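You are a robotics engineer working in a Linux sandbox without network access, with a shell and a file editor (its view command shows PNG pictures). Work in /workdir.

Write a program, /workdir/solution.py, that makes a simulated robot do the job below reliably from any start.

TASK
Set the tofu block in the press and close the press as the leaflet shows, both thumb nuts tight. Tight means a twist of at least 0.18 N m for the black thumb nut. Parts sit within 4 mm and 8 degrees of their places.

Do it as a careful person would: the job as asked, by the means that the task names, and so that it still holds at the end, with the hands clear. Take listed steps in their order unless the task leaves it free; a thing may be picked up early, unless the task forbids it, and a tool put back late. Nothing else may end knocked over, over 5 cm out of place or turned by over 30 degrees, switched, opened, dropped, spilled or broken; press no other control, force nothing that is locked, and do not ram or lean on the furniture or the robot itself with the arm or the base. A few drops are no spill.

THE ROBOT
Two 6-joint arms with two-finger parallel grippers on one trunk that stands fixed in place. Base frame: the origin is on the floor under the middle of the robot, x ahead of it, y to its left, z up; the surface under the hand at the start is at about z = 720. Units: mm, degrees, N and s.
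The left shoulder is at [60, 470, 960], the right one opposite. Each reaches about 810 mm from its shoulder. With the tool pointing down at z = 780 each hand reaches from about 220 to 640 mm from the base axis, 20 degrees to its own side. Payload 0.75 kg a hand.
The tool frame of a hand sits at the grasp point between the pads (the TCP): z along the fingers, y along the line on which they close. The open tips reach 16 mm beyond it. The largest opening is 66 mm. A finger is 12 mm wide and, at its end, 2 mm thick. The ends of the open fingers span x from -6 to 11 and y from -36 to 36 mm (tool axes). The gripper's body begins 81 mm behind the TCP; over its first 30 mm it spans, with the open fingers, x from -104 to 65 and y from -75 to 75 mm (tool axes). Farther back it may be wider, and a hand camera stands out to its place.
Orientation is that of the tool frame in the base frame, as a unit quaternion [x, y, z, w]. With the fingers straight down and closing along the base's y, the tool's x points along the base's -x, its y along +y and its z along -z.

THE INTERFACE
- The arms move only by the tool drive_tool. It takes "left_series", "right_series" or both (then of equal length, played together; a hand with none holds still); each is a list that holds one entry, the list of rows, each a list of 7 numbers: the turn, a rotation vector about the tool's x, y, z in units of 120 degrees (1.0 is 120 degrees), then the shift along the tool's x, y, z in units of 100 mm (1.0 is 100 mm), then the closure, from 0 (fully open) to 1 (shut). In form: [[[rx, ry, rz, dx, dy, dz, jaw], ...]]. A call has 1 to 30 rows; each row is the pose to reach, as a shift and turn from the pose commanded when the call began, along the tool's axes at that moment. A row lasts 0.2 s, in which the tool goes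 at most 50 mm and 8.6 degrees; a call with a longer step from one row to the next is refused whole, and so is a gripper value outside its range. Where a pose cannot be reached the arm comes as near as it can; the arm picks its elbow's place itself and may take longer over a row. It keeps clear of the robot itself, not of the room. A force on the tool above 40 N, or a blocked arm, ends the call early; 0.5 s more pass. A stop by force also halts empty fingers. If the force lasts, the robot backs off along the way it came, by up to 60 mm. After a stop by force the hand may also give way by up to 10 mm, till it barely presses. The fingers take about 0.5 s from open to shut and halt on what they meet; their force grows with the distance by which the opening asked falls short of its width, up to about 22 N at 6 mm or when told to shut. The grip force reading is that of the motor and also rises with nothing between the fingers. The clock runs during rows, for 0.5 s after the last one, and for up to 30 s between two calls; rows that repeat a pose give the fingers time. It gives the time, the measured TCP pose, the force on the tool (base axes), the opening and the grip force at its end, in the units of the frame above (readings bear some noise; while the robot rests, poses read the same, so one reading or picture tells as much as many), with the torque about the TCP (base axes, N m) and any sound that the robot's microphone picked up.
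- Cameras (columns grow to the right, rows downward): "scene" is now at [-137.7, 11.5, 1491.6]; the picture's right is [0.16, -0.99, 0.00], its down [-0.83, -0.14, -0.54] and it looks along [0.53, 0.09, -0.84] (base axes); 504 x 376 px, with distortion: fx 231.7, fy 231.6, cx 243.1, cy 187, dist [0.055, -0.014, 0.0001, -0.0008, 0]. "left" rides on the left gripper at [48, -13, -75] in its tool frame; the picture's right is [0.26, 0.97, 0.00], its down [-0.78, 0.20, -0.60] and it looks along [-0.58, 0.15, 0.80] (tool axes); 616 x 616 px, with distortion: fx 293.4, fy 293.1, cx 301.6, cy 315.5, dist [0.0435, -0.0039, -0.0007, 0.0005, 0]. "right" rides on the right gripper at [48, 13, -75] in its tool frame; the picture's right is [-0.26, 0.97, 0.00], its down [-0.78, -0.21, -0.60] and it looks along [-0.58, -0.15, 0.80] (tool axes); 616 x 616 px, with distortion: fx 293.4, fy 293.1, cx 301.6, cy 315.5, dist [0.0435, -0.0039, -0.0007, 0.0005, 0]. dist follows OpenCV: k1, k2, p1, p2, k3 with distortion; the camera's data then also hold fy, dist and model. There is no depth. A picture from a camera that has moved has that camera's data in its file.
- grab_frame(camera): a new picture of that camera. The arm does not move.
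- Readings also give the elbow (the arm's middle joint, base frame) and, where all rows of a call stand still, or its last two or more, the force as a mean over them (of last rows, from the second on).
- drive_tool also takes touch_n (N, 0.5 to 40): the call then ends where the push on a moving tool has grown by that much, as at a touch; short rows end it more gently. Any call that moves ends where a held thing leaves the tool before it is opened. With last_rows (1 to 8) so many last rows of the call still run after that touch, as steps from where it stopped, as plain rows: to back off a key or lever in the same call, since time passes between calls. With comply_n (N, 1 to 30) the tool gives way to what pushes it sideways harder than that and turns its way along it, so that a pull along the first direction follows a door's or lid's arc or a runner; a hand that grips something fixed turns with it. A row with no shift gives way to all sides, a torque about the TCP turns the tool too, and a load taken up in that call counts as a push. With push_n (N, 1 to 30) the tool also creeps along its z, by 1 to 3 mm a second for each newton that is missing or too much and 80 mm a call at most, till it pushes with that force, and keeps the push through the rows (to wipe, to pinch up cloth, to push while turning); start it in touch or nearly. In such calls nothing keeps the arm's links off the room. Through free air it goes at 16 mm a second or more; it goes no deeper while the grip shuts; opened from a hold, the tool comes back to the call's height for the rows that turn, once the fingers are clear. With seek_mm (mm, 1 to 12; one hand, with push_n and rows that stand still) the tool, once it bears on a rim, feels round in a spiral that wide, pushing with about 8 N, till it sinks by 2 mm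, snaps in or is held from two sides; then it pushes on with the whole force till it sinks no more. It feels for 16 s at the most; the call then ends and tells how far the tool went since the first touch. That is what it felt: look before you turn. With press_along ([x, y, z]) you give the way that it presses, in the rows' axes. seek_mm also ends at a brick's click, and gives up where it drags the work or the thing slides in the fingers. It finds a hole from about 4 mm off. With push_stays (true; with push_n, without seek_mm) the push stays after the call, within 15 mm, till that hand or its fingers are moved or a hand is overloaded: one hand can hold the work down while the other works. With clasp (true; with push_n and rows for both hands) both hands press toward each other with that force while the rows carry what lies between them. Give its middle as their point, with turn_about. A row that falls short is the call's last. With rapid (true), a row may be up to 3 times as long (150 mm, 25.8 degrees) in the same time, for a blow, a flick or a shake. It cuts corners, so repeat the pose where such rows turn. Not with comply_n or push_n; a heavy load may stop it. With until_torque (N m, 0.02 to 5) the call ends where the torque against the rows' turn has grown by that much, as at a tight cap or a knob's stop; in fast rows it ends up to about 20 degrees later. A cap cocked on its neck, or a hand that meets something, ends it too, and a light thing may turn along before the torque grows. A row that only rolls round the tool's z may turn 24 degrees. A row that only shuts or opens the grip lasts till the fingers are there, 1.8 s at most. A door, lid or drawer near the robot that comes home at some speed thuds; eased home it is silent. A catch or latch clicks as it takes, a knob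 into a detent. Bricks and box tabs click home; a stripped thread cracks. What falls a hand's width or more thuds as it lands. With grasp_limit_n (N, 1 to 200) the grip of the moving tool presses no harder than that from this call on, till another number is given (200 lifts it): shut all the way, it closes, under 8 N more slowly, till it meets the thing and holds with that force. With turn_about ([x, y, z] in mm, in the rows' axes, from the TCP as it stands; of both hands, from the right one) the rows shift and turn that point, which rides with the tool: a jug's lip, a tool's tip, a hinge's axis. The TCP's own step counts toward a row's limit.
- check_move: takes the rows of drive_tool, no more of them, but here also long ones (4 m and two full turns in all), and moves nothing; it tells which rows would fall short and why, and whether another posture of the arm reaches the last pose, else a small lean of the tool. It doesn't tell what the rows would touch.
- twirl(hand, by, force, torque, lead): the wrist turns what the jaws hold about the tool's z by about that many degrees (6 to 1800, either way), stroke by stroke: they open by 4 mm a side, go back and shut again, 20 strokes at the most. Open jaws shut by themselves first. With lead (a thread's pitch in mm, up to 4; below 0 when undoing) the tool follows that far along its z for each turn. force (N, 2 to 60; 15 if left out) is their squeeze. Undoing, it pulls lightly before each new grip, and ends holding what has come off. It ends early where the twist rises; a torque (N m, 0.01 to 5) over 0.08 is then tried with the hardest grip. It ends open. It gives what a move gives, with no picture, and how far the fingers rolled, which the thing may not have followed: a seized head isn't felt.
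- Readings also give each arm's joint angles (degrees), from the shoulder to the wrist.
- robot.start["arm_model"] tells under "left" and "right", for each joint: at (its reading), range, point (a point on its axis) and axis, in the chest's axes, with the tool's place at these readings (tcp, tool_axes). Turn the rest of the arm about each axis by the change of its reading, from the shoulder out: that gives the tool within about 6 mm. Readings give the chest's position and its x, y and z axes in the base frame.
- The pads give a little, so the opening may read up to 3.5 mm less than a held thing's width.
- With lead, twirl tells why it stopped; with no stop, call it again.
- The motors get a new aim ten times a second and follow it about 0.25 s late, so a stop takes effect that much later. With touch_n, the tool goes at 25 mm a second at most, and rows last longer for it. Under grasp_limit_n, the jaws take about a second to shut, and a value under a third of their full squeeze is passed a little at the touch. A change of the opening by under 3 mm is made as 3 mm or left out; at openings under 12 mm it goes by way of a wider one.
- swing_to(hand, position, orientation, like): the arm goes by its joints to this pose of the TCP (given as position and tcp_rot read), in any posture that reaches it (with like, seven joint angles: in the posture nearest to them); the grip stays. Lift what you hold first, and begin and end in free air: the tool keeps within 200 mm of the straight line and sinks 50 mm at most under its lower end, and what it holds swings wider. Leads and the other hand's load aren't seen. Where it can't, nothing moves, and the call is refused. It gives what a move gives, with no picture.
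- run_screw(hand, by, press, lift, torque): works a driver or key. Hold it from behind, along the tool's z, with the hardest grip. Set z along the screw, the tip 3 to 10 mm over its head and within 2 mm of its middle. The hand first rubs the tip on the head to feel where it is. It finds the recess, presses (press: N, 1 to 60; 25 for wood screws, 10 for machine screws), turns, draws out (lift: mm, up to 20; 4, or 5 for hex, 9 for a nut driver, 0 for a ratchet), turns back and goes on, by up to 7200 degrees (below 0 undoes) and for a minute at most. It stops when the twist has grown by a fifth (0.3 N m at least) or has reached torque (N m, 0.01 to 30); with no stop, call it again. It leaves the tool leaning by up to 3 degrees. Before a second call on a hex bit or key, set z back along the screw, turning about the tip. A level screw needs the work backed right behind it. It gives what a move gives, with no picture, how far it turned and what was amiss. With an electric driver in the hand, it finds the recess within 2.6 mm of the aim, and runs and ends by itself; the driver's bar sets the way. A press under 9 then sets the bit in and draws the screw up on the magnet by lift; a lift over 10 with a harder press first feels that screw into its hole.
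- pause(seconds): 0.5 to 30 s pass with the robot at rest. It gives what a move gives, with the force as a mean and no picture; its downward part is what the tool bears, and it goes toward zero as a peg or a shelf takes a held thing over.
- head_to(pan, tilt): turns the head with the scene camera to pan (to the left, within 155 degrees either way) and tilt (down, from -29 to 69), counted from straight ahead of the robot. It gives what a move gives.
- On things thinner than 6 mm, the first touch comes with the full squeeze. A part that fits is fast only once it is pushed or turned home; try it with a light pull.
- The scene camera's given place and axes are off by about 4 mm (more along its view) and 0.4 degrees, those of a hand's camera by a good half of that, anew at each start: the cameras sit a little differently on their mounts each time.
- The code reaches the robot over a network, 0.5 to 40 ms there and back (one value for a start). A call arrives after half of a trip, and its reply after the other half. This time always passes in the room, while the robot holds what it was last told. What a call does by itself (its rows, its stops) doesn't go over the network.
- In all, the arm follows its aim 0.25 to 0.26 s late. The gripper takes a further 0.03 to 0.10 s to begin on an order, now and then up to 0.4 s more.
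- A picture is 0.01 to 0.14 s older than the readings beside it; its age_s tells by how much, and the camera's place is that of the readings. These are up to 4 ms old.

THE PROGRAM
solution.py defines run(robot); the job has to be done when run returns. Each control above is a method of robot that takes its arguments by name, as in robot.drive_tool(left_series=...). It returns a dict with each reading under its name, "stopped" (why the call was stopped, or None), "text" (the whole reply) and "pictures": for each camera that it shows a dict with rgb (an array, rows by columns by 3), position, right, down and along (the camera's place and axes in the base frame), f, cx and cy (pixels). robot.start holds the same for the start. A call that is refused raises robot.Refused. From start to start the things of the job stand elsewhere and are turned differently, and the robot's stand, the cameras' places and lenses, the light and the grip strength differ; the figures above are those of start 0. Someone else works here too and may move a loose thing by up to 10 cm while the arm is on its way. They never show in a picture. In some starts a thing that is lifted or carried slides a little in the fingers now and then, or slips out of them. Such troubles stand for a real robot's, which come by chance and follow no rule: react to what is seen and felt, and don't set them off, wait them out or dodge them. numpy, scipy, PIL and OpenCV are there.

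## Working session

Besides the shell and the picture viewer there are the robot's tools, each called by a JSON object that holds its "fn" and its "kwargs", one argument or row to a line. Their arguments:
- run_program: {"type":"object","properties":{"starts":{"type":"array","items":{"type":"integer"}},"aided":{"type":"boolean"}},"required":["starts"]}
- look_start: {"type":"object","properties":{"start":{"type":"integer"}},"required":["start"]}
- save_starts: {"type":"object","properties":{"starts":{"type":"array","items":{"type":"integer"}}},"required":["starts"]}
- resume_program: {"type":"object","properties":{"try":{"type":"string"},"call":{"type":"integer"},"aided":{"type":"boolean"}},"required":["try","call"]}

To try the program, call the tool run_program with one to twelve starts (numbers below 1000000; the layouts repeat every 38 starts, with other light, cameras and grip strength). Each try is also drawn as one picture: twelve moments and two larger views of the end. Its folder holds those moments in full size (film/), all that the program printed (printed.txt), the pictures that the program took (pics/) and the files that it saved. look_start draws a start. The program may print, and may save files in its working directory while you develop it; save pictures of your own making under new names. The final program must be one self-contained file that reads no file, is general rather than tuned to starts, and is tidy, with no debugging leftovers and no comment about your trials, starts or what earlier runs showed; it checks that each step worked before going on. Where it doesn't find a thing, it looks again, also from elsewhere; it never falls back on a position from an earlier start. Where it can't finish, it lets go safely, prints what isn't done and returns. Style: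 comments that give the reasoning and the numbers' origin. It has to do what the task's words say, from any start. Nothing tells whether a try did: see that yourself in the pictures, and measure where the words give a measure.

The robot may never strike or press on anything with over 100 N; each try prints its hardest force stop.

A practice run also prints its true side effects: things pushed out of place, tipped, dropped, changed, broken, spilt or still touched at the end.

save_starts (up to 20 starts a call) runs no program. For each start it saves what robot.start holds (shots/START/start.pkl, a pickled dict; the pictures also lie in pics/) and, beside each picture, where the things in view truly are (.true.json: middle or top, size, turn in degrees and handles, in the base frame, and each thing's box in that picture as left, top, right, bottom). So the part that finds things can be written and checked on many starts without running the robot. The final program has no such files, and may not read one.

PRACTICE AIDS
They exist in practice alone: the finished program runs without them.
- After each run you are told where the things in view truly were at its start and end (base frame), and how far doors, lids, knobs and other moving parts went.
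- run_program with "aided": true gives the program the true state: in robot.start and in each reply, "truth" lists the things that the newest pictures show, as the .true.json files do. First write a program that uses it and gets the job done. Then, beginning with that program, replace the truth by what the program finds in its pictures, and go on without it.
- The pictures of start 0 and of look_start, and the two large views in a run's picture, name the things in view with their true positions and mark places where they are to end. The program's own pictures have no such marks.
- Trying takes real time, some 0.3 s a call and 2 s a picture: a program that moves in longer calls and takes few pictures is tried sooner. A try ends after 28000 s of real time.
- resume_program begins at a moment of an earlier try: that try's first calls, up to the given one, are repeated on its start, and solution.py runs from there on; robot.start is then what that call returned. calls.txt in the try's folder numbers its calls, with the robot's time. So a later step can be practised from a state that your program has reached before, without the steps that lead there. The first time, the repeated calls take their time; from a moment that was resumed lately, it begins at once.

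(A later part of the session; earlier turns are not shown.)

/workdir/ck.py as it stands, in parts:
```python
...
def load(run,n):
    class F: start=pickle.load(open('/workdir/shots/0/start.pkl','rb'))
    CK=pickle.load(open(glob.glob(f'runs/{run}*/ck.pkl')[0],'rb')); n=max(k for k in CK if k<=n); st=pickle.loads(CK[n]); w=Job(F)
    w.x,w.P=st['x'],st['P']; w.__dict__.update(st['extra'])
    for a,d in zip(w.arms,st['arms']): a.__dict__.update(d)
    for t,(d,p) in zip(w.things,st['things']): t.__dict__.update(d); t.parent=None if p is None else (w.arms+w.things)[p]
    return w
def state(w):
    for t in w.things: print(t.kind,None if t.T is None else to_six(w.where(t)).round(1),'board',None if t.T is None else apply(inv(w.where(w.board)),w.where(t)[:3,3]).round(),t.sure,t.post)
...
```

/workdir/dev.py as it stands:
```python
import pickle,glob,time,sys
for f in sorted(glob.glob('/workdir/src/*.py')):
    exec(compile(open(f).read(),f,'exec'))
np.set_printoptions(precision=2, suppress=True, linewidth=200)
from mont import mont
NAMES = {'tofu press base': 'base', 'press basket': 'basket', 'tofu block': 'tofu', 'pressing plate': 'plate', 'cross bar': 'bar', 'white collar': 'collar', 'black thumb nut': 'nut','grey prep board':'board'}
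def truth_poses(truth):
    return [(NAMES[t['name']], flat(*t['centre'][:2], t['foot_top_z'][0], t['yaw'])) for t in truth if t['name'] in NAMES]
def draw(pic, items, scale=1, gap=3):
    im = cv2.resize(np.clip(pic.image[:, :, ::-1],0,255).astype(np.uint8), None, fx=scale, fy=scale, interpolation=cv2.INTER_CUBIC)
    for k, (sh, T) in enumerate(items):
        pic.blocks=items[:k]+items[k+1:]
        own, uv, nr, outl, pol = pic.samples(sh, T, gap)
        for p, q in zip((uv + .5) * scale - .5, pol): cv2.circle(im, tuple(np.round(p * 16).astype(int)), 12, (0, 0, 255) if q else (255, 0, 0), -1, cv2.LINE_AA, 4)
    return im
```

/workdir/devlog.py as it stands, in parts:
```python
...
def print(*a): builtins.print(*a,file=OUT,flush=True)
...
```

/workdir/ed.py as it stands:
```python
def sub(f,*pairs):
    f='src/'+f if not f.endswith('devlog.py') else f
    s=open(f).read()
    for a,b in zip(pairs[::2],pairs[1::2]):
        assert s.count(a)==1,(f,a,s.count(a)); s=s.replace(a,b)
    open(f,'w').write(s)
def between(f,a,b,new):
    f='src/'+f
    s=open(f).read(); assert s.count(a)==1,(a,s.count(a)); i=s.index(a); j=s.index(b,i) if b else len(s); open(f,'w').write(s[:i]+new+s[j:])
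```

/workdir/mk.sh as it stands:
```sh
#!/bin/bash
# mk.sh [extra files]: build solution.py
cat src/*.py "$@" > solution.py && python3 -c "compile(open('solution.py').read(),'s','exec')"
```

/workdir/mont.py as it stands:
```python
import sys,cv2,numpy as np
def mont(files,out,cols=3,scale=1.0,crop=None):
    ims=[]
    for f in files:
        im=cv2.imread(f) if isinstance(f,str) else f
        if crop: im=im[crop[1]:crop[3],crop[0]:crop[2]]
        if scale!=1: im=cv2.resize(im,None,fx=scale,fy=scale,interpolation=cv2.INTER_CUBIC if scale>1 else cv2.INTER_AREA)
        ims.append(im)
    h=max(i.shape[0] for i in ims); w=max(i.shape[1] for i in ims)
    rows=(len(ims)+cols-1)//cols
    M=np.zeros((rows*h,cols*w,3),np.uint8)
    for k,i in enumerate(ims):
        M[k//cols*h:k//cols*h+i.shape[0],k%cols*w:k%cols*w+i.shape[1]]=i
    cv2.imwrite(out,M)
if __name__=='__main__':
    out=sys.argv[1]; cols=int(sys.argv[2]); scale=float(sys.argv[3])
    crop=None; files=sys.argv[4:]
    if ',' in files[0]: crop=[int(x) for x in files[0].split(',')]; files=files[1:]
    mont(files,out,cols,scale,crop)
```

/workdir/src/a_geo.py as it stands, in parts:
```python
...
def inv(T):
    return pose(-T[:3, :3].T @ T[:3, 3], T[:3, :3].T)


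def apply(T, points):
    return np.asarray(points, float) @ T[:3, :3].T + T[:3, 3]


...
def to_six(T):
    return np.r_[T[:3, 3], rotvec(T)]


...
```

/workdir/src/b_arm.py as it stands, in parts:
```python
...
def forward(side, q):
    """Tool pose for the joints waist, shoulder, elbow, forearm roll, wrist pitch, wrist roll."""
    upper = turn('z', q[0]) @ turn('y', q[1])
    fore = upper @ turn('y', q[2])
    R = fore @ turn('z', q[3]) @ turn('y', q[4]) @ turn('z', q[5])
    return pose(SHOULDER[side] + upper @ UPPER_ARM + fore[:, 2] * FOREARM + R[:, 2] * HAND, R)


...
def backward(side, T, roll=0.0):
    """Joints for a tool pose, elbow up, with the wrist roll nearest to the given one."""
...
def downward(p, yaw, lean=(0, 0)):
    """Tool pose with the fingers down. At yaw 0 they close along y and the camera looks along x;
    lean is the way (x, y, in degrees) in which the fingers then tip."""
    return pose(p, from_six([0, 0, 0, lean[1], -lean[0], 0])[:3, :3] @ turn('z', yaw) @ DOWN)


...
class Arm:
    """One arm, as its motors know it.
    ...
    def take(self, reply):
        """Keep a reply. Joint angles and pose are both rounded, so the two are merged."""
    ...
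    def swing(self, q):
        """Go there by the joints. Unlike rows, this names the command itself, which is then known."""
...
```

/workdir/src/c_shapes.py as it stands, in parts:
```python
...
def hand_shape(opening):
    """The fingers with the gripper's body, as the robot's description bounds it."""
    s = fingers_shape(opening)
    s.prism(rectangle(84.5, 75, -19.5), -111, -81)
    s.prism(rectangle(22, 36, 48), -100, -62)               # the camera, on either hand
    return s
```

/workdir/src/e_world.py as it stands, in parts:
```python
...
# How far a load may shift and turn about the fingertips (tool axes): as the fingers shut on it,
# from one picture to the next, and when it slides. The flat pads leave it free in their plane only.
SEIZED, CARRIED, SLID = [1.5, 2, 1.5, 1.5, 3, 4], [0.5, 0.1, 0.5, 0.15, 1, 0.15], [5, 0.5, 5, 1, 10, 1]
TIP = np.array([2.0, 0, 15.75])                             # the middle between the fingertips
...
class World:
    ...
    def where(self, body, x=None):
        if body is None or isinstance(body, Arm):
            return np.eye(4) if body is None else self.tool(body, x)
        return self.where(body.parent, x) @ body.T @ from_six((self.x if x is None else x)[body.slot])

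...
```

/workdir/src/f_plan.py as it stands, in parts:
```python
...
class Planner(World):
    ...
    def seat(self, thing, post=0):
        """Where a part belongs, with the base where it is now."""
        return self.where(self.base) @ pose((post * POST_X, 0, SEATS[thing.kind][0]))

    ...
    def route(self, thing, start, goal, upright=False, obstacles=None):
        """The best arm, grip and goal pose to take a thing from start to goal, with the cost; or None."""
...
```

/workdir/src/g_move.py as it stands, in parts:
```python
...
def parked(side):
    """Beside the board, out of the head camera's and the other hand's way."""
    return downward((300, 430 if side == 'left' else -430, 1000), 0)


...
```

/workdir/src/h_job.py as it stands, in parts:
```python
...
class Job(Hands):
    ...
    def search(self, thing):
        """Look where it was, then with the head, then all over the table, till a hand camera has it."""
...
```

View /workdir/v/a.png

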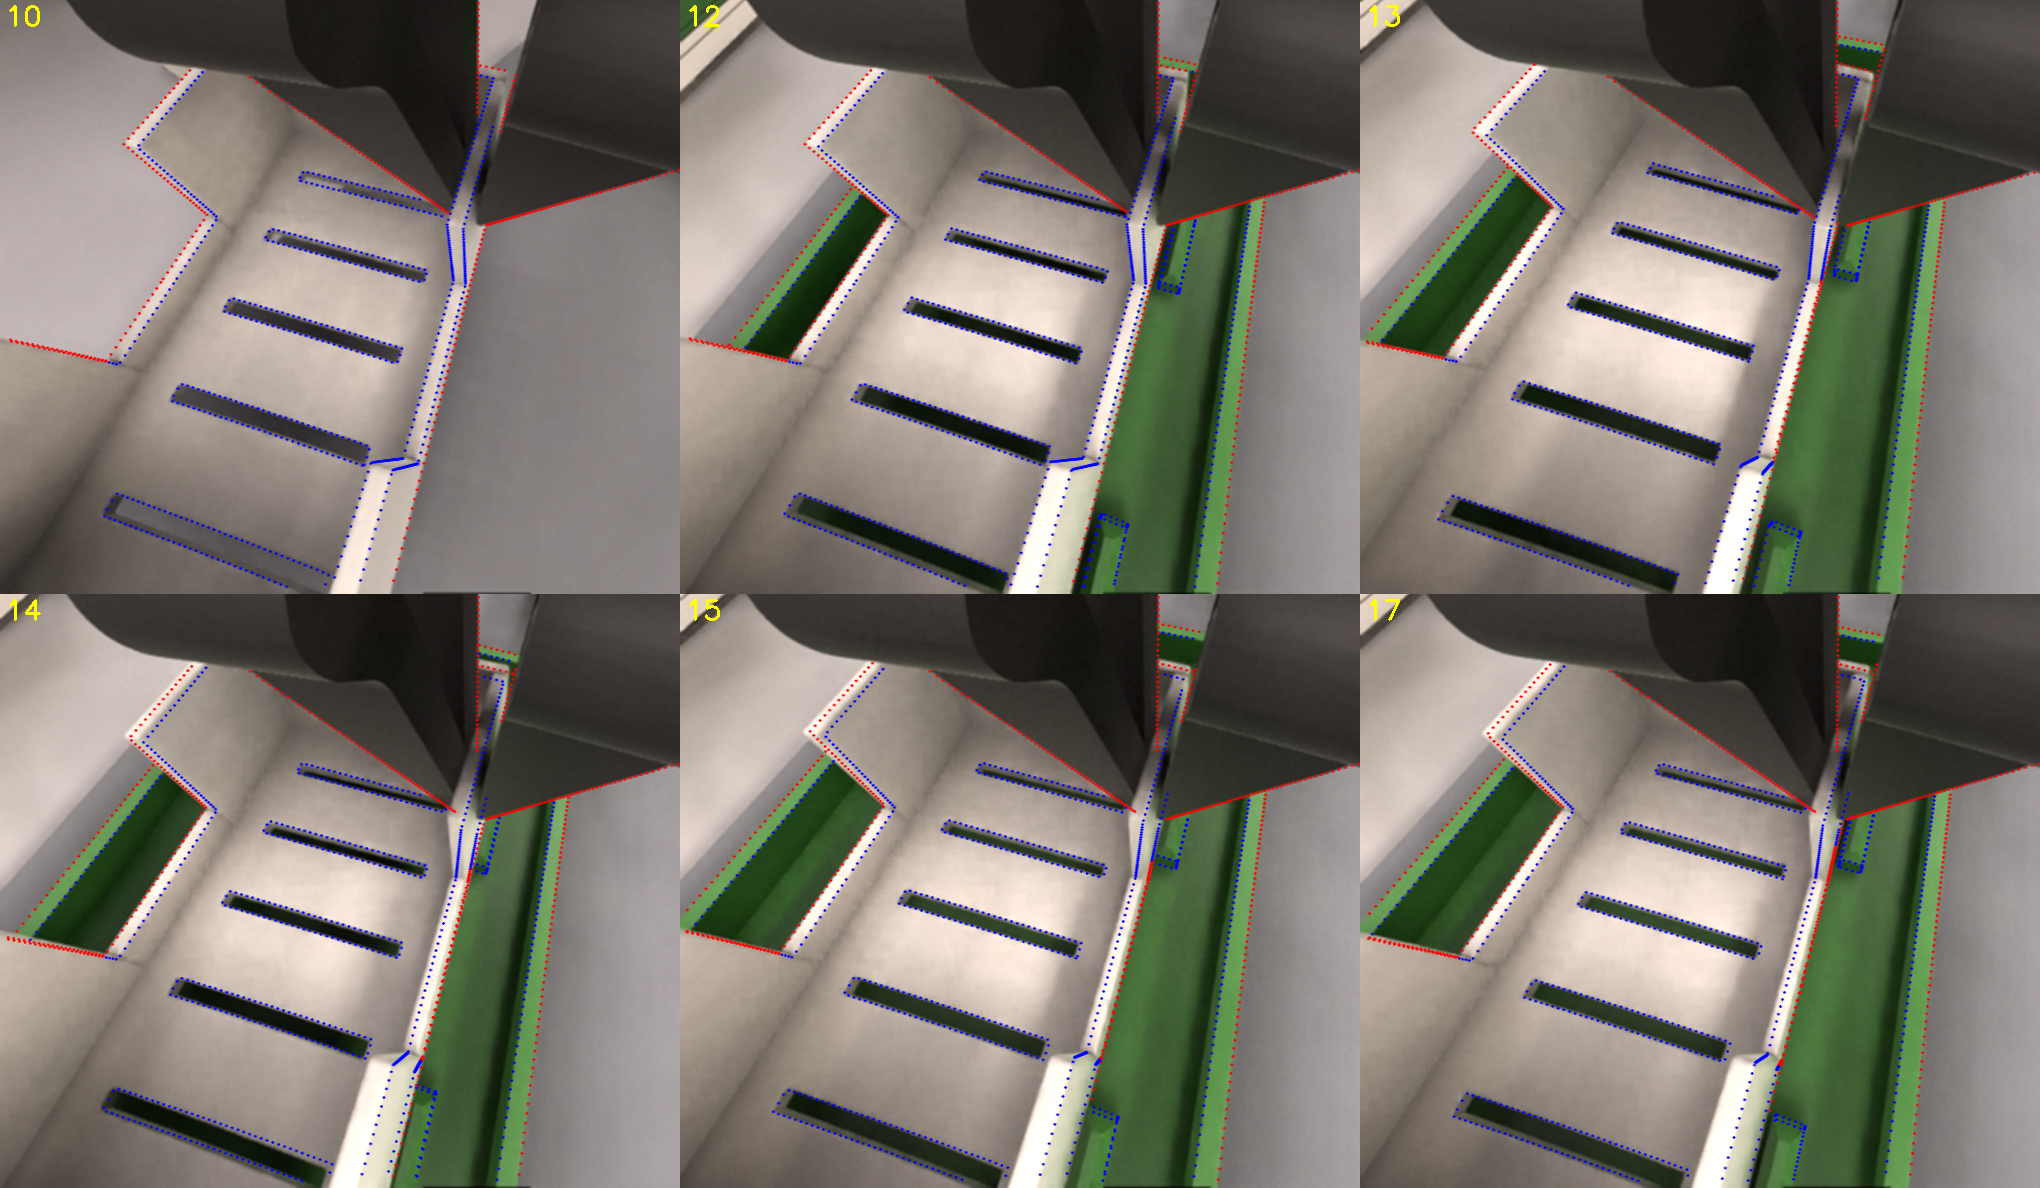

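```bash
cd /workdir && export OMP_NUM_THREADS=1 OPENBLAS_NUM_THREADS=1 && python3 - <<'EOF'
from ed import *
sub('e_world.py','[5, 0.5, 5, 1, 10, 1]','[5, 0.7, 5, 3.5, 10, 1.5]','The flat pads leave it free in their plane only.','The flat pads leave it free in their plane, and give a little.')
EOF
(python3 t28.py 028_start13 26 1 | tail -18 > /tmp/r1.txt & python3 t28.py 028_start5 75 1 | grep '|' > /tmp/r2.txt; wait); cat /tmp/r1.txt /tmp/r2.txt; tail -30 runs/028_start11/out.txt | cut -c1-180; tail -22 runs/028_start11/trace.txt
```

```text
9 l boar1.00 bask0.97
10 l base1.00 bask0.74
11 l base0.99 boar0.68 plat1.00 bask0.83 | basket [ 0.4  0.6 -0.8]
12 l base0.99 boar0.70 plat1.00 bask0.98 | basket [ 0.3  0.6 -1.2]
13 l base1.00 boar0.67 bask0.98 | basket [ 0.1 -1.4 -1.8]
14 l base0.99 boar0.69 plat1.00 bask0.99 | basket [ 0.1  1.6 -1.4]
15 l base1.00 boar0.66 bask0.98 | basket [ 0.6 -0.2 -1.8]
16 l base1.00 boar0.72 plat1.00 bask0.99 | basket [-0.2  0.4 -1.7]
17 l base0.98 boar0.67 bask0.99 | basket [ 0.   0.5 -1.7]
18 l base0.85 boar0.79 bar0.90 plat0.98 bask0.98 nut0.95 nut0.94 coll0.81 coll0.81
19 l boar0.70 tofu1.00
20 l boar0.50! tofu0.99
21 l boar0.36! tofu0.91
22 l base0.97 boar0.85 bar0.83 plat0.96 tofu0.84 nut0.89 | tofu [ 0.2  1.4 -3.1]
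23 l base0.91 boar0.83 bar0.89 tofu0.87 bask0.95 nut0.88 | tofu [-0.1  0.5 -1.8]
24 l base0.90 boar0.87 bar0.90 tofu0.89 bask0.97 nut0.86 | tofu [-0.2  1.  -1.3]
25 l base0.87 boar0.84 bar0.88 tofu0.93 bask0.99 nut0.86 | tofu [-0.8 -0.  -1.4]
028_start13 n 25 11 mean [ 0.   0.5 -1.6] sd [0.36 0.77 0.55] max [0.8 1.6 3.1] misses 5 cpu 40
21 l base1.00 boar0.97 plat1.00 tofu1.00 bask0.97 | basket [0.4 0.1 0.2]
22 l base1.00 boar0.97 plat1.00 tofu1.00 bask0.97 | basket [ 0.8  0.4 -0.9]
23 l base1.00 boar0.99 tofu0.98 bask0.98 | basket [ 0.  -0.2 -1.7]
32 l base0.98 boar0.80 bar0.96 tofu0.83 bask1.00 nut0.94 | tofu [ 0.1  0.5 -0. ]
33 l base0.98 boar0.75 bar0.98 tofu0.84 bask0.97 nut0.80 nut0.24! | tofu [ 0.6  0.3 -0.9]
34 l base0.99 boar0.71 bar0.99 tofu0.88 bask0.96 nut0.91 | tofu [-0.2  0.5 -0.6]
35 l base0.97 boar0.52! bar0.98 tofu0.92 bask0.98 nut0.88 nut0.75 | tofu [ 0.1  1.3 -1.9]
47 l base0.89 boar0.62! plat0.86 | plate [ 0.1 -0.1 -1.2]
48 l base0.89 boar0.61! plat0.90 | plate [ 0.2  0.1 -1.5]
53 l base0.90 boar0.61! plat0.95 | plate [0.8 0.6 0.1]
54 l base0.88 boar0.61! plat0.94 | plate [1.  0.8 0.5]
59 l base0.90 boar0.61! plat0.88 | plate [ 0.4  0.6 -1.6]
60 l base0.88 boar0.61! plat0.89 | plate [ 0.4  0.7 -1.9]
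65 l base0.88 boar0.66 plat0.99 | plate [ 0.4  0.7 -1.5]
66 l base0.88 boar0.66 plat0.99 | plate [ 0.5 -0.2 -0.9]
71 l base0.89 boar0.66 plat0.93 | plate [1.4 0.4 4. ]
72 l base0.87 boar0.66 plat0.93 | plate [1.5 0.6 3.3]
  pic86 [282] l z914 base0.98 boar0.96 bar0.86 plat0.91 bask0.98 nut0.81 coll0.98 coll0.95
  pic87 [285] l z913 base0.98 boar0.97 bar0.87 plat0.92 bask0.93 nut0.81 coll0.96
== SETBACK the collar is not as it was
-- call 288 t 458.0
== install collar left 23 [ -2.   0.  19. 180.  -0.   0.]
  pic88 [290] l z912 base0.98 boar0.95 bar0.87 bask0.89 nut0.81 coll0.96 coll0.95
  pic89 [293] l z912 base0.98 boar0.98 bar0.86 plat0.92 bask0.98 nut0.82 coll0.97
== SETBACK the collar is not as it was
-- call 296 t 464.8
== install collar left 23 [ -2.   0.  19. 180.  -0.   0.]
  pic90 [298] l z912 base0.98 boar0.95 bar0.86 plat0.92 bask0.98 nut0.81 coll0.98 coll0.95
  pic91 [301] l z912 base0.98 boar0.97 bar0.87 plat0.93 bask0.99 nut0.80 coll0.96 coll1.00
   sink [95.06 38.65] 10.1
   sink [98.91 30.73] 7.2
== SETBACK the fingers do not get round the collar
-- call 314 t 490.0
== install collar left 23 [ -2.   0.  19. 180.  -0.   0.]
  pic92 [316] l z882 base0.97 boar0.90 bar0.91 nut0.80 coll0.99
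  pic93 [319] l z884 base0.98 boar0.94 bar0.91 nut0.81 coll0.99
   sink [92.78 42.8 ] 8.3
   sink [100.39  39.  ] 1.9
== SETBACK the fingers do not get round the collar
-- call 330 t 514.6
== install collar left 23 [ -2.   0.  19. 180.  -0.   0.]
  pic94 [332] l z912 base0.99 boar0.90 bar0.89 nut0.88 coll0.97 coll0.97
  pic95 [335] l z911 base0.99 boar0.96 bar0.91 nut0.83 coll0.97 coll0.96
   sink [93.02 48.63] 1.7
   sink [96.79 45.18] 1.6
== SETBACK the fingers do not get round the collar
the collar is not in its place; the nut is not in its place; the nut is not in its place; a nut is not tight; a nut is not tight
329 513.7 real 1.3 left rows 2 [311.3, -172.7, 920.6] F [-0.1, 2.3, 1.0] M [-0.08, -0.03, -0.04] open 63.8 grip 0.0 pics 0
330 514.6 real 1.6 right rows 2 [293.3, -429.3, 1002.0] F [1.1, -0.2, 0.1] M [-0.02, 0.01, 0.0] open 65.9 grip 0.1 pics 0
331 515.7 real 1.7 left rows 14 [311.8, -172.9, 920.5] F [-1.7, 1.8, 0.1] M [-0.04, -0.02, -0.05] open 63.8 grip 0.1 pics 0
333 517.1 real 1.6 left rows 2 [312.2, -172.9, 920.3] F [-0.2, 0.4, -0.8] M [-0.02, -0.01, -0.03] open 41.9 grip 0.1 pics 0
334 517.9 real 1.8 left rows 19 [312.2, -173.1, 918.5] F [0.1, 0.0, 0.8] M [0.07, 0.02, 0.09] open 41.9 grip 0.1 pics 0
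336 518.9 real 1.5 left rows 20 [312.3, -173.0, 918.1] F [-1.4, 1.0, -0.2] M [-0.06, -0.02, -0.04] open 41.9 grip 0.1 pics 0
337 523.2 real 5.0 left rows 20 [284.7, -131.0, 843.3] F [-1.4, 7.9, 3.4] M [0.12, 0.27, -0.14] open 41.9 grip 0.2 pics 0
338 524.0 real 1.3 left rows 17 [284.7, -131.1, 843.2] F [-0.9, 7.6, 2.0] M [0.08, 0.25, -0.15] open 41.9 grip 0.0 pics 0
339 528.5 real 4.8 left rows 20 [299.4, -137.7, 849.2] F [-1.8, 5.7, 0.8] M [-0.05, 0.02, -0.08] open 41.9 grip 0.1 pics 0
340 529.6 real 1.7 left rows 7 [300.1, -137.3, 843.2] F [-2.3, 7.9, 1.7] M [-0.06, 0.11, -0.14] open 41.9 grip 0.0 pics 0
341 534.2 real 6.1 left rows 20 [250.7, -125.8, 875.5] F [1.0, -5.5, -0.7] M [-0.06, 0.06, -0.05] open 41.9 grip 0.2 pics 0
342 537.1 real 3.4 left rows 12 [280.1, -133.3, 861.1] F [-0.9, 5.8, 1.2] M [0.06, 0.01, 0.03] open 41.9 grip 0.1 pics 0
343 541.6 real 4.6 left rows 20 [298.2, -144.7, 892.4] F [0.1, 3.0, 0.4] M [-0.02, -0.04, -0.01] open 41.9 grip 0.1 pics 0
344 544.4 real 3.1 left rows 12 [304.8, -138.9, 842.9] F [-2.3, 8.4, 1.6] M [-0.04, 0.12, -0.08] open 41.9 grip 0.1 pics 0
345 545.5 real 1.8 left rows 2 [305.1, -138.7, 842.8] F [-1.3, 6.8, 2.5] M [0.02, 0.21, -0.09] open 63.8 grip 0.0 pics 0
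346 547.8 real 2.4 left rows 9 [266.2, -148.1, 1004.6] F [1.5, -7.2, 1.4] M [-0.04, 0.04, -0.06] open 63.8 grip 0.0 pics 0
347 548.8 real 1.0 left rows 2 [266.1, -147.9, 1004.8] F [1.6, -6.8, 0.9] M [-0.06, 0.0, -0.02] open 63.8 grip 0.1 pics 0
348 549.7 real 1.0 right rows 2 [293.3, -429.3, 1002.1] F [-1.0, -0.3, -0.4] M [-0.01, -0.01, 0.0] open 65.9 grip 0.1 pics 0
349 550.9 real 1.3 left rows 20 [255.3, -160.4, 1101.8] F [0.3, -0.9, 0.8] M [0.08, -0.03, 0.05] open 63.8 grip 0.0 pics 0
350 551.8 real 1.3 left rows 20 [256.1, -160.2, 1103.1] F [-1.2, 0.9, 0.7] M [-0.01, -0.01, -0.05] open 63.8 grip 0.1 pics 0
351 552.5 real 0.9 left rows 2 [256.1, -160.3, 1102.6] F [0.4, 1.2, 1.5] M [-0.02, 0.03, -0.02] open 63.8 grip 0.1 pics 0
352 553.6 real 1.5 right rows 3 [298.2, -428.6, 1001.8] F [-2.3, -1.5, -0.4] M [0.03, 0.09, 0.05] open 65.9 grip 0.0 pics 0
```

```bash
cd /workdir && ls runs/028_start11 runs/028_start11/film | head -40; tail -12 runs/028_start11/calls.txt | cut -c1-400
```

```text
runs/028_start11:
calls.txt
ck.pkl
film
film.png
log.pkl
out.txt
pics
printed.txt
solution.py
tr.pkl
trace.txt

runs/028_start11/film:
00_0s.png
01_27s.png
02_51s.png
03_75s.png
04_106s.png
05_138s.png
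06_187s.png
07_244s.png
08_302s.png
09_376s.png
10_466s.png
11_554s.png
341 534.2 s drive_tool
342 537.1 s drive_tool
343 541.6 s drive_tool
344 544.4 s drive_tool
345 545.5 s drive_tool
346 547.8 s drive_tool
347 548.8 s drive_tool
348 549.7 s drive_tool
349 550.9 s drive_tool
350 551.8 s drive_tool
351 552.5 s drive_tool
352 553.6 s drive_tool
```

View /workdir/start0/pics/000_scene.png

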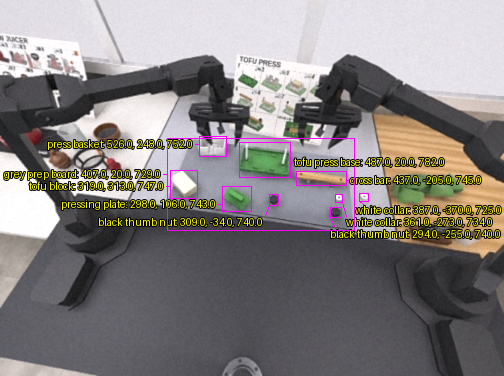

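```bash
cd /workdir && export OMP_NUM_THREADS=1 OPENBLAS_NUM_THREADS=1 && python3 - <<'EOF'
from ck import *
w=load('028_start11',296); state(w)
c=[c for c in w.collars if c.post is None][0]
r=w.route(c,w.where(c),w.seat(c,[k for k in (1,-1) if all(p.post!=k for p in w.collars)][0])); T=w.where(c)@r.grip; print(r.cost,r.arm.side,T.round(2),backward('left',T))
print(apply(T,hand_shape(42).cloud).min(0))
EOF
cat > exp12.py <<'EOF'

import pickle
def run(robot):
    arms=[Arm(robot,'left'),Arm(robot,'right')]
    for a in arms: a.swing(backward(a.side,parked(a.side)))
    arm=arms[0]; res=[]
    arm.swing(backward('left',downward((380,100,950),0)))
    o=inv(forward('left',arm.aim)); n=0
    for yaw in (-150,-120,-90,-60,-30,0,30,60,90):
        for lean in ((0,0),(15,0),(30,0),(-15,0)):
            for z in (750,790):
                Ts=[downward((x,100,z),yaw,lean) for x in range(400,190,-10)]
                rows=[[*(s[3:]/120).tolist(),*(s[:3]/100).tolist(),0] for s in [to_six(o@T) for T in Ts]]
                try: rep=robot.check_move(left_series=[rows])
                except robot.Refused as e: print('refused',e); continue
                res.append((yaw,lean,z,rep['text']))
                if n<3: print(yaw,lean,z,rep['text'],{k:v for k,v in rep.items() if k not in('text','pictures')})
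                n+=1
    pickle.dump(res,open('res.pkl','wb'))
EOF
./mk.sh exp12.py
```

```text
base [447.1  31.4 729.5  -0.   -0.   90.9] board [-10. -10.  10.] True None
board [456.8  21.6 719.5   0.    0.1 -89.5] board [0. 0. 0.] True None
bar [446.2  32.1 804.3  -0.1   0.2 -89.4] board [-11. -10.  85.] True 0
plate [448.   31.4 778.7  -0.4  -0.7  90.9] board [-10.  -9.  59.] True 0
tofu [448.1  31.  739.4  -0.8  -1.9  91.8] board [-10.  -9.  20.] True 0
basket [448.   31.6 735.4  -0.3  -0.4  90.8] board [-10.  -9.  16.] True 0
nut [347.8 296.3 728.7   0.    0.  -31.5] board [-276. -106.    9.] True None
nut [ 339.8 -170.4  728.6    0.1   -0.  -137.9] board [ 191. -119.    9.] True None
collar [446.9 -43.9 816.4  -0.6   0.3 -14.3] board [ 65. -11.  97.] True -1
collar [ 291.7 -105.1  727.1    0.4  -42.    -0.2] board [ 125. -166.    8.] True None
23.2207727128734 left [[   0.74   -0.      0.67  277.28]
 [  -0.     -1.      0.   -105.15]
 [   0.67   -0.01   -0.74  740.07]
 [   0.      0.      0.      1.  ]] [-81.76  71.39  40.29  45.31  68.94  81.11]
[ 125.68 -180.96  727.1 ]
```

{"fn": "run_program", "kwargs": {
  "starts": [11],
  "aided": true
}}

```text
start 11: the program ran to its end; ended at 6 s after 75 calls; force stops 0; side effects: none; picture: runs/029_start11/film.png
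truly, at the start (base frame, mm): press basket middle [487.0, 230.0, 752.0], turned -90.0 degrees; tofu block middle [576.0, 238.0, 747.0], turned -101.0 degrees; pressing plate middle [364.0, 194.0, 743.0], turned 108.0 degrees; cross bar middle [487.0, -205.0, 745.0], turned -90.0 degrees; white collar middle [287.0, -105.0, 731.0], turned -74.0 degrees; white collar middle [406.0, -195.0, 734.0], turned 57.0 degrees; black thumb nut middle [437.0, -27.0, 740.0], turned 71.0 degrees; black thumb nut middle [390.0, 43.0, 740.0], turned 103.0 degrees; grey prep board middle [457.0, 20.0, 729.0], turned -90.0 degrees; tofu press base middle [537.0, 20.0, 782.0], turned -90.0 degrees; red pusher middle [392.0, 590.0, 763.0], turned -90.0 degrees
truly, at the end (base frame, mm): press basket middle [487.0, 230.0, 752.0], turned -90.0 degrees; tofu block middle [576.0, 238.0, 747.0], turned -101.0 degrees; pressing plate middle [364.0, 194.0, 743.0], turned 108.0 degrees; cross bar middle [487.0, -205.0, 745.0], turned -90.0 degrees; white collar middle [287.0, -105.0, 731.0], turned -74.0 degrees; white collar middle [406.0, -195.0, 734.0], turned 57.0 degrees; black thumb nut middle [437.0, -27.0, 740.0], turned 71.0 degrees; black thumb nut middle [390.0, 43.0, 740.0], turned 103.0 degrees; grey prep board middle [457.0, 20.0, 729.0], turned -90.0 degrees; black sign middle [318.0, -565.0, 762.0], turned -90.0 degrees; tofu press base middle [537.0, 20.0, 782.0], turned -90.0 degrees; sign foot middle [317.0, -565.0, 731.0], turned -90.0 degrees; toothpick cup middle [317.0, -670.0, 755.0], turned 90.0 degrees; green napkin middle [521.0, -605.0, 738.0], its own corners [[593.0, -727.0, 721.0], [566.0, -637.0, 721.0], [460.0, -557.0, 722.0], [591.0, -621.0, 721.0]],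 21% lying open
short by 11.0 mm and 0.0 degrees; no clear posture reaches the last pose from here) {'stopped': None, 'left hand would fall short': "row 11, 12, 13, 14, 15, 16, 17, 18, 19, 20, 21 (row 11: the arm would meet the robot's body; short by 11.0 mm and 0.0 degrees; no clear posture reaches the last pose from here)", 'truth': [{'name': 'press basket', 'centre': [487.0, 230.0, 752.0], 'size': [106.0, 66.0, 46.0], 'yaw': -90.0, 'tilt': 0, 'foot_top_z': [729.0, 775.0]}, {'name': 'tofu block', 'centre': [576.0, 238.0, 747.0], 'size': [96.0, 56.0, 36.0], 'yaw': -101.0, 'tilt': 0, 'foot_top_z': [729.0, 765.0]}, {'name': 'pressing plate', 'centre': [364.0, 194.0, 743.0], 'size': [98.0, 58.0, 28.0], 'yaw': 108.0, 'tilt': 0, 'foot_top_z': [729.0, 757.0]}, {'name': 'cross bar', 'centre': [487.0, -205.0, 745.0], 'size': [188.0, 30.0, 12.0], 'yaw': -90.0, 'tilt': 0, 'foot_top_z': [739.0, 751.0]}, {'name': 'white collar', 'centre': [287.0, -105.0, 731.0], 'size': [24.0, 24.0, 10.0], 'yaw': -74.0, 'tilt': 42, 'foot_top_z': [717.0, 745.0]}, {'name': 'white collar', 'centre': [406.0, -195.0, 734.0], 'size': [24.0, 24.0, 10.0], 'yaw': 57.0, 'tilt': 0, 'foot_top_z': [729.0, 739.0]}, {'name': 'black thumb nut', 'centre': [437.0, -27.0, 740.0], 'size': [36.0, 31.0, 23.0], 'yaw': 71.0, 'tilt': 0, 'foot_top_z': [729.0, 752.0]}, {'name': 'black thumb nut', 'centre': [390.0, 43.0, 740.0], 'size': [36.0, 31.0, 23.0], 'yaw': 103.0, 'tilt': 0, 'foot_top_z': [729.0, 752.0]}, {'name': 'grey prep board', 'centre': [457.0, 20.0, 729.0], 'size': [680.0, 330.0, 19.0], 'yaw': -90.0, 'tilt': 0, 'foot_top_z': [720.0, 739.0]}, {'name': 'black sign', 'centre': [318.0, -565.0, 762.0], 'size': [90.0, 3.0, 75.0], 'yaw': -90.0, 'tilt': 1, 'foot_top_z': [725.0, 800.0]}, {'name': 'tofu press base', 'centre':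 [537.0, 20.0, 782.0], 'size': [200.0, 116.0, 107.0], 'yaw': -90.0, 'tilt': 0, 'foot_top_z': [729.0, 836.0]}, {'name': 'sign foot', 'centre': [317.0, -565.0, 731.0], 'size': [110.0, 50.0, 22.0], 'yaw': -90.0, 'tilt': 0, 'foot_top_z': [720.0, 742.0]}, {'name': 'toothpick cup', 'centre': [317.0, -670.0, 755.0], 'size': [36.0, 36.0, 70.0], 'yaw': 90.0, 'tilt': 0, 'foot_top_z': [720.0, 790.0]}, {'name': 'green napkin', 'centre': [521.0, -605.0, 738.0], 'corners': [[437.0, -497.0, 724.0], [526.0, -729.0, 723.0], [593.0, -727.0, 721.0], [533.0, -490.0, 750.0]], 'top_z': 781.0, 'own_corners': [[593.0, -727.0, 721.0], [566.0, -637.0, 721.0], [460.0, -557.0, 722.0], [591.0, -621.0, 721.0]], 'lies_open': 0.21}]}
```

```bash
cd /workdir && export OMP_NUM_THREADS=1 OPENBLAS_NUM_THREADS=1 && python3 - <<'EOF'
from dev import *
import re
res=pickle.load(open('runs/029_start11/res.pkl','rb'))
print(res[0][3][:600])
hs=hand_shape(66)
for yaw,lean,z,t in res:
    m=re.search(r'row (\d+): ([^;]*);(?: short by ([\d.]+) mm)?',t)
    if not m: print(yaw,lean,z,'ok'); continue
    x=400-10*(int(m.group(1))-1); T=downward((x,100,z),yaw,lean); P=apply(T,hs.cloud); w=apply(T,(0,0,-200))
    print(yaw,lean,z,'x',x,m.group(2)[:30],m.group(3),'hand min x %.0f'%P[:,0].min(),'z there %.0f'%P[P[:,0]<P[:,0].min()+10,2].min(),'wrist',w.round())
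EOF
```

```text
left hand would fall short: row 19, 20, 21 (row 19: the arm would meet the robot's body; short by 11.0 mm and 0.0 degrees; no clear posture reaches the last pose from here)
-150 (0, 0) 750 x 220 the arm would meet the robot's 11.0 hand min x 92 z there 831 wrist [220. 100. 950.]
-150 (0, 0) 790 x 220 the arm would meet the robot's 7.0 hand min x 92 z there 871 wrist [220. 100. 990.]
-150 (15, 0) 750 x 300 the arm would meet the robot's 11.0 hand min x 148 z there 795 wrist [248. 100. 943.]
-150 (15, 0) 790 x 240 the arm would meet the robot's 4.0 hand min x 88 z there 835 wrist [188. 100. 983.]
-150 (30, 0) 750 x 320 the arm would meet the robot's 10.0 hand min x 154 z there 766 wrist [220. 100. 923.]
-150 (30, 0) 790 x 310 the arm would meet the robot's 14.0 hand min x 144 z there 806 wrist [210. 100. 963.]
-150 (-15, 0) 750 x 210 the arm would meet the robot's 7.0 hand min x 108 z there 859 wrist [262. 100. 943.]
-150 (-15, 0) 790 x 210 the arm would meet the robot's 4.0 hand min x 108 z there 899 wrist [262. 100. 983.]
-120 (0, 0) 750 x 240 the arm would meet the robot's 12.0 hand min x 123 z there 831 wrist [240. 100. 950.]
-120 (0, 0) 790 x 230 the arm would meet the robot's 11.0 hand min x 113 z there 871 wrist [230. 100. 990.]
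-120 (15, 0) 750 x 270 the arm would meet the robot's 6.0 hand min x 128 z there 798 wrist [218. 100. 943.]
-120 (15, 0) 790 x 250 the arm would meet the robot's 5.0 hand min x 108 z there 838 wrist [198. 100. 983.]
-120 (30, 0) 750 x 290 the arm would meet the robot's 12.0 hand min x 133 z there 771 wrist [190. 100. 923.]
-120 (30, 0) 790 x 280 the arm would meet the robot's 11.0 hand min x 123 z there 811 wrist [180. 100. 963.]
-120 (-15, 0) 750 x 220 the arm would meet the robot's 7.0 hand min x 128 z there 856 wrist [272. 100. 943.]
-120 (-15, 0) 790 x 220 the arm would meet the robot's 6.0 hand min x 128 z there 896 wrist [272. 100. 983.]
-90 (0, 0) 750 x 250 the arm would meet the robot's 4.0 hand min x 175 z there 831 wrist [250. 100. 950.]
-90 (0, 0) 790 x 230 the arm would meet the robot's 7.0 hand min x 155 z there 871 wrist [230. 100. 990.]
-90 (15, 0) 750 x 270 the arm would meet the robot's 6.0 hand min x 169 z there 809 wrist [218. 100. 943.]
-90 (15, 0) 790 x 240 the arm would meet the robot's 12.0 hand min x 139 z there 849 wrist [188. 100. 983.]
-90 (30, 0) 750 x 280 the arm would meet the robot's 13.0 hand min x 160 z there 792 wrist [180. 100. 923.]
-90 (30, 0) 790 x 280 the arm would meet the robot's 11.0 hand min x 160 z there 832 wrist [180. 100. 963.]
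-90 (-15, 0) 750 x 220 the arm would meet the robot's 5.0 hand min x 169 z there 769 wrist [272. 100. 943.]
-90 (-15, 0) 790 x 220 the arm would meet the robot's 5.0 hand min x 169 z there 809 wrist [272. 100. 983.]
-60 (0, 0) 750 x 240 the arm would meet the robot's 11.0 hand min x 143 z there 831 wrist [240. 100. 950.]
-60 (0, 0) 790 x 230 the arm would meet the robot's 12.0 hand min x 133 z there 871 wrist [230. 100. 990.]
-60 (15, 0) 750 x 270 the arm would meet the robot's 4.0 hand min x 147 z there 803 wrist [218. 100. 943.]
-60 (15, 0) 790 x 250 the arm would meet the robot's 5.0 hand min x 127 z there 843 wrist [198. 100. 983.]
-60 (30, 0) 750 x 280 the arm would meet the robot's 10.0 hand min x 140 z there 781 wrist [180. 100. 923.]
-60 (30, 0) 790 x 280 the arm would meet the robot's 7.0 hand min x 140 z there 821 wrist [180. 100. 963.]
-60 (-15, 0) 750 x 220 the arm would meet the robot's 8.0 hand min x 147 z there 851 wrist [272. 100. 943.]
-60 (-15, 0) 790 x 220 the arm would meet the robot's 5.0 hand min x 147 z there 891 wrist [272. 100. 983.]
-30 (0, 0) 750 x 230 the arm would meet the robot's 10.0 hand min x 136 z there 831 wrist [230. 100. 950.]
-30 (0, 0) 790 x 220 the arm would meet the robot's 9.0 hand min x 126 z there 871 wrist [220. 100. 990.]
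-30 (15, 0) 750 x 250 the arm would meet the robot's 10.0 hand min x 131 z there 804 wrist [198. 100. 943.]
-30 (15, 0) 790 x 240 the arm would meet the robot's 3.0 hand min x 121 z there 844 wrist [188. 100. 983.]
-30 (30, 0) 750 x 270 the arm would meet the robot's 6.0 hand min x 133 z there 783 wrist [170. 100. 923.]
-30 (30, 0) 790 x 270 the arm would meet the robot's 6.0 hand min x 133 z there 823 wrist [170. 100. 963.]
-30 (-15, 0) 750 x 210 the arm would meet the robot's 7.0 hand min x 140 z there 830 wrist [262. 100. 943.]
-30 (-15, 0) 790 x 200 the arm would meet the robot's 13.0 hand min x 130 z there 870 wrist [252. 100. 983.]
0 (0, 0) 750 x 230 the arm would meet the robot's 13.0 hand min x 160 z there 812 wrist [230. 100. 950.]
0 (0, 0) 790 x 200 the arm would meet the robot's 5.0 hand min x 130 z there 852 wrist [200. 100. 990.]
0 (15, 0) 750 x 260 the arm would meet the robot's 4.0 hand min x 167 z there 792 wrist [208. 100. 943.]
0 (15, 0) 790 x 210 the arm would meet the robot's 9.0 hand min x 117 z there 832 wrist [158. 100. 983.]
0 (30, 0) 750 x 270 the arm would meet the robot's 6.0 hand min x 158 z there 787 wrist [170. 100. 923.]
0 (30, 0) 790 x 270 the arm would meet the robot's 7.0 hand min x 158 z there 827 wrist [170. 100. 963.]
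0 (-15, 0) 750 x 210 the arm would meet the robot's 5.0 hand min x 158 z there 825 wrist [262. 100. 943.]
0 (-15, 0) 790 ok
30 (0, 0) 750 x 220 the arm would meet the robot's 12.0 hand min x 126 z there 831 wrist [220. 100. 950.]
30 (0, 0) 790 x 220 the arm would meet the robot's 9.0 hand min x 126 z there 871 wrist [220. 100. 990.]
30 (15, 0) 750 x 240 the arm would meet the robot's 12.0 hand min x 121 z there 804 wrist [188. 100. 943.]
30 (15, 0) 790 x 240 the arm would meet the robot's 3.0 hand min x 121 z there 844 wrist [188. 100. 983.]
30 (30, 0) 750 x 260 the arm would meet the robot's 12.0 hand min x 123 z there 783 wrist [160. 100. 923.]
30 (30, 0) 790 x 250 the arm would meet the robot's 12.0 hand min x 113 z there 823 wrist [150. 100. 963.]
30 (-15, 0) 750 x 210 the arm would meet the robot's 7.0 hand min x 140 z there 830 wrist [262. 100. 943.]
30 (-15, 0) 790 x 200 the arm would meet the robot's 13.0 hand min x 130 z there 870 wrist [252. 100. 983.]
60 (0, 0) 750 x 240 the arm would meet the robot's 11.0 hand min x 143 z there 831 wrist [240. 100. 950.]
60 (0, 0) 790 x 230 the arm would meet the robot's 11.0 hand min x 133 z there 871 wrist [230. 100. 990.]
60 (15, 0) 750 x 260 the arm would meet the robot's 13.0 hand min x 137 z there 803 wrist [208. 100. 943.]
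60 (15, 0) 790 x 250 the arm would meet the robot's 5.0 hand min x 127 z there 843 wrist [198. 100. 983.]
60 (30, 0) 750 x 280 the arm would meet the robot's 9.0 hand min x 140 z there 781 wrist [180. 100. 923.]
60 (30, 0) 790 x 280 the arm would meet the robot's 7.0 hand min x 140 z there 821 wrist [180. 100. 963.]
60 (-15, 0) 750 x 220 the arm would meet the robot's 8.0 hand min x 147 z there 851 wrist [272. 100. 943.]
60 (-15, 0) 790 x 220 the arm would meet the robot's 4.0 hand min x 147 z there 891 wrist [272. 100. 983.]
90 (0, 0) 750 x 250 the arm would meet the robot's 4.0 hand min x 175 z there 831 wrist [250. 100. 950.]
90 (0, 0) 790 x 230 the arm would meet the robot's 7.0 hand min x 155 z there 871 wrist [230. 100. 990.]
90 (15, 0) 750 x 270 the arm would meet the robot's 6.0 hand min x 169 z there 809 wrist [218. 100. 943.]
90 (15, 0) 790 x 240 the arm would meet the robot's 13.0 hand min x 139 z there 849 wrist [188. 100. 983.]
90 (30, 0) 750 x 400 joint 6 at its end (1 is at th 13.0 hand min x 280 z there 792 wrist [300. 100. 923.]
90 (30, 0) 790 x 400 joint 6 at its end (1 is at th 5.0 hand min x 280 z there 832 wrist [300. 100. 963.]
90 (-15, 0) 750 x 220 the arm would meet the robot's 5.0 hand min x 169 z there 769 wrist [272. 100. 943.]
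90 (-15, 0) 790 x 220 the arm would meet the robot's 4.0 hand min x 169 z there 809 wrist [272. 100. 983.]
```

```bash
cd /workdir && cat > exp13.py <<'EOF'

def run(robot):
    arms=[Arm(robot,'left'),Arm(robot,'right')]
    for a in arms: a.swing(backward(a.side,parked(a.side)))
    arm=arms[0]
    arm.swing(backward('left',downward((330,400,930),-90)))
    arm.swing(backward('left',downward((300,100,900),-90)))
    def mv(*ps):
        o=inv(forward('left',arm.aim))
        rows=[[*(s[3:]/120).tolist(),*(s[:3]/100).tolist(),0] for s in [to_six(o@downward(p,-90)) for p in ps]]
        rep=robot.drive_tool(left_series=[rows]); arm.take(rep); arm.aim=backward('left',downward(ps[-1],-90))
        print({k:v for k,v in rep.items() if k not in('text','pictures','truth') and not k.startswith('right')}); print(rep['text'][:330]); print()
    mv((290,100,870),(280,100,840),(270,100,815))
    mv((250,100,815),(235,100,815),(220,100,815),(205,100,815),(190,100,815))
    mv((220,100,815),(250,100,815),(270,100,815))
    mv((270,100,850))
EOF
./mk.sh exp13.py
```

```text
(no output)
```

{"fn": "run_program", "kwargs": {
  "starts": [11]
}}

```text
start 11: the program ran to its end; ended at 11 s after 8 calls; force stops 0; side effects: none; picture: runs/030_start11/film.png
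truly, at the start (base frame, mm): press basket middle [487.0, 230.0, 752.0], turned -90.0 degrees; tofu block middle [576.0, 238.0, 747.0], turned -101.0 degrees; pressing plate middle [364.0, 194.0, 743.0], turned 108.0 degrees; cross bar middle [487.0, -205.0, 745.0], turned -90.0 degrees; white collar middle [287.0, -105.0, 731.0], turned -74.0 degrees; white collar middle [406.0, -195.0, 734.0], turned 57.0 degrees; black thumb nut middle [437.0, -27.0, 740.0], turned 71.0 degrees; black thumb nut middle [390.0, 43.0, 740.0], turned 103.0 degrees; grey prep board middle [457.0, 20.0, 729.0], turned -90.0 degrees; tofu press base middle [537.0, 20.0, 782.0], turned -90.0 degrees; red pusher middle [392.0, 590.0, 763.0], turned -90.0 degrees
truly, at the end (base frame, mm): press basket middle [487.0, 230.0, 752.0], turned -90.0 degrees; tofu block middle [576.0, 238.0, 747.0], turned -101.0 degrees; pressing plate middle [364.0, 194.0, 743.0], turned 108.0 degrees; cross bar middle [487.0, -205.0, 745.0], turned -90.0 degrees; white collar middle [287.0, -105.0, 731.0], turned -74.0 degrees; white collar middle [406.0, -195.0, 734.0], turned 57.0 degrees; black thumb nut middle [437.0, -27.0, 740.0], turned 71.0 degrees; black thumb nut middle [390.0, 43.0, 740.0], turned 103.0 degrees; grey prep board middle [457.0, 20.0, 729.0], turned -90.0 degrees; tofu press base middle [537.0, 20.0, 782.0], turned -90.0 degrees; black sign middle [318.0, -565.0, 762.0], turned -90.0 degrees; sign foot middle [317.0, -565.0, 731.0], turned -90.0 degrees; toothpick cup middle [317.0, -670.0, 755.0], turned 90.0 degrees; green napkin middle [521.0, -605.0, 738.0], its own corners [[593.0, -727.0, 721.0], [566.0, -637.0, 721.0], [460.0, -557.0, 722.0], [591.0, -621.0, 721.0]],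 21% lying open
.9, 0.0, 105.7, 0.0, 49.8, -24.6], 'left_elbow': [138.9, 299.0, 1201.0], 'left hand out of reach, approached as far as the arm can': "row 3 (row 3: the arm would meet the robot's body; short by 6.0 mm and 0.0 degrees)", "left joints allow a turn about the tool's z of": [0.0, 0.0], 'chest position': [0.2, -0.1, 960.0], 'chest axes': [[1.0, 0.0, 0.0], [0.0, 1.0, 0.0], [0.0, 0.0, 1.0]], 'head pan, tilt': [17.4, 62.0]}
time_s: 8.8
left_position: [227.5, 105.7, 798.1]
left_tcp_rot: [0.706, 0.708, 0.007, -0.019]
left_force: [2.0, -3.8, -2.1]
left_moment: [0.06, 0.07, -0.03]
left_opening: 65.9
left_grip_force: 0.1
left_joint angles: [65.3, 26.9, 0.0, 105.7, 0.0, 49.8, -24.6]
left_elbow: [138.9, 299.0, 1201.0]
left hand out of reach, approached as

{'stopped': None, 'time_s': 9.9, 'left_position': [303.7, 105.2, 811.1], 'left_tcp_rot': [0.707, 0.708, 0.001, -0.005], 'left_force': [-1.4, 2.6, 0.5], 'left_moment': [-0.07, -0.04, -0.01], 'left_opening': 65.9, 'left_grip_force': 0.1, 'left_joint angles': [56.3, 29.8, 0.0, 97.0, 0.0, 53.9, -33.6], 'left_elbow': [170.9, 303.1, 1190.9], "left joints allow a turn about the tool's z of": [140.0, -210.0], 'chest position': [0.2, -0.1, 960.0], 'chest axes': [[1.0, 0.0, 0.0], [0.0, 1.0, 0.0], [0.0, 0.0, 1.0]], 'head pan, tilt': [17.4, 62.0]}
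time_s: 9.9
left_position: [303.7, 105.2, 811.1]
left_tcp_rot: [0.707, 0.708, 0.001, -0.005]
left_force: [-1.4, 2.6, 0.5]
left_moment: [-0.07, -0.04, -0.01]
left_opening: 65.9
left_grip_force: 0.1
left_joint angles: [56.3, 29.8, 0.0, 97.0, 0.0, 53.9, -33.6]
left_elbow: [170.9, 303.1, 1190.9]
right_position: [300.6, -428.9, 998.8

{'stopped': None, 'time_s': 10.6, 'left_position': [301.6, 110.1, 827.4], 'left_tcp_rot': [0.707, 0.707, 0.005, -0.025], 'left_force': [0.5, 0.7, -2.9], 'left_moment': [-0.05, -0.05, -0.01], 'left_opening': 65.9, 'left_grip_force': 0.0, 'left_joint angles': [56.1, 28.5, 0.0, 95.6, 0.0, 58.8, -33.8], 'left_elbow': [169.0, 307.9, 1195.1], "left joints allow a turn about the tool's z of": [140.0, -210.0], 'chest position': [0.2, -0.1, 960.0], 'chest axes': [[1.0, 0.0, 0.0], [0.0, 1.0, 0.0], [0.0, 0.0, 1.0]], 'head pan, tilt': [17.4, 62.0]}
time_s: 10.6
left_position: [301.6, 110.1, 827.4]
left_tcp_rot: [0.707, 0.707, 0.005, -0.025]
left_force: [0.5, 0.7, -2.9]
left_moment: [-0.05, -0.05, -0.01]
left_opening: 65.9
left_grip_force: 0.0
left_joint angles: [56.1, 28.5, 0.0, 95.6, 0.0, 58.8, -33.8]
left_elbow: [169.0, 307.9, 1195.1]
right_position: [300.6, -428.9, 998.
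```

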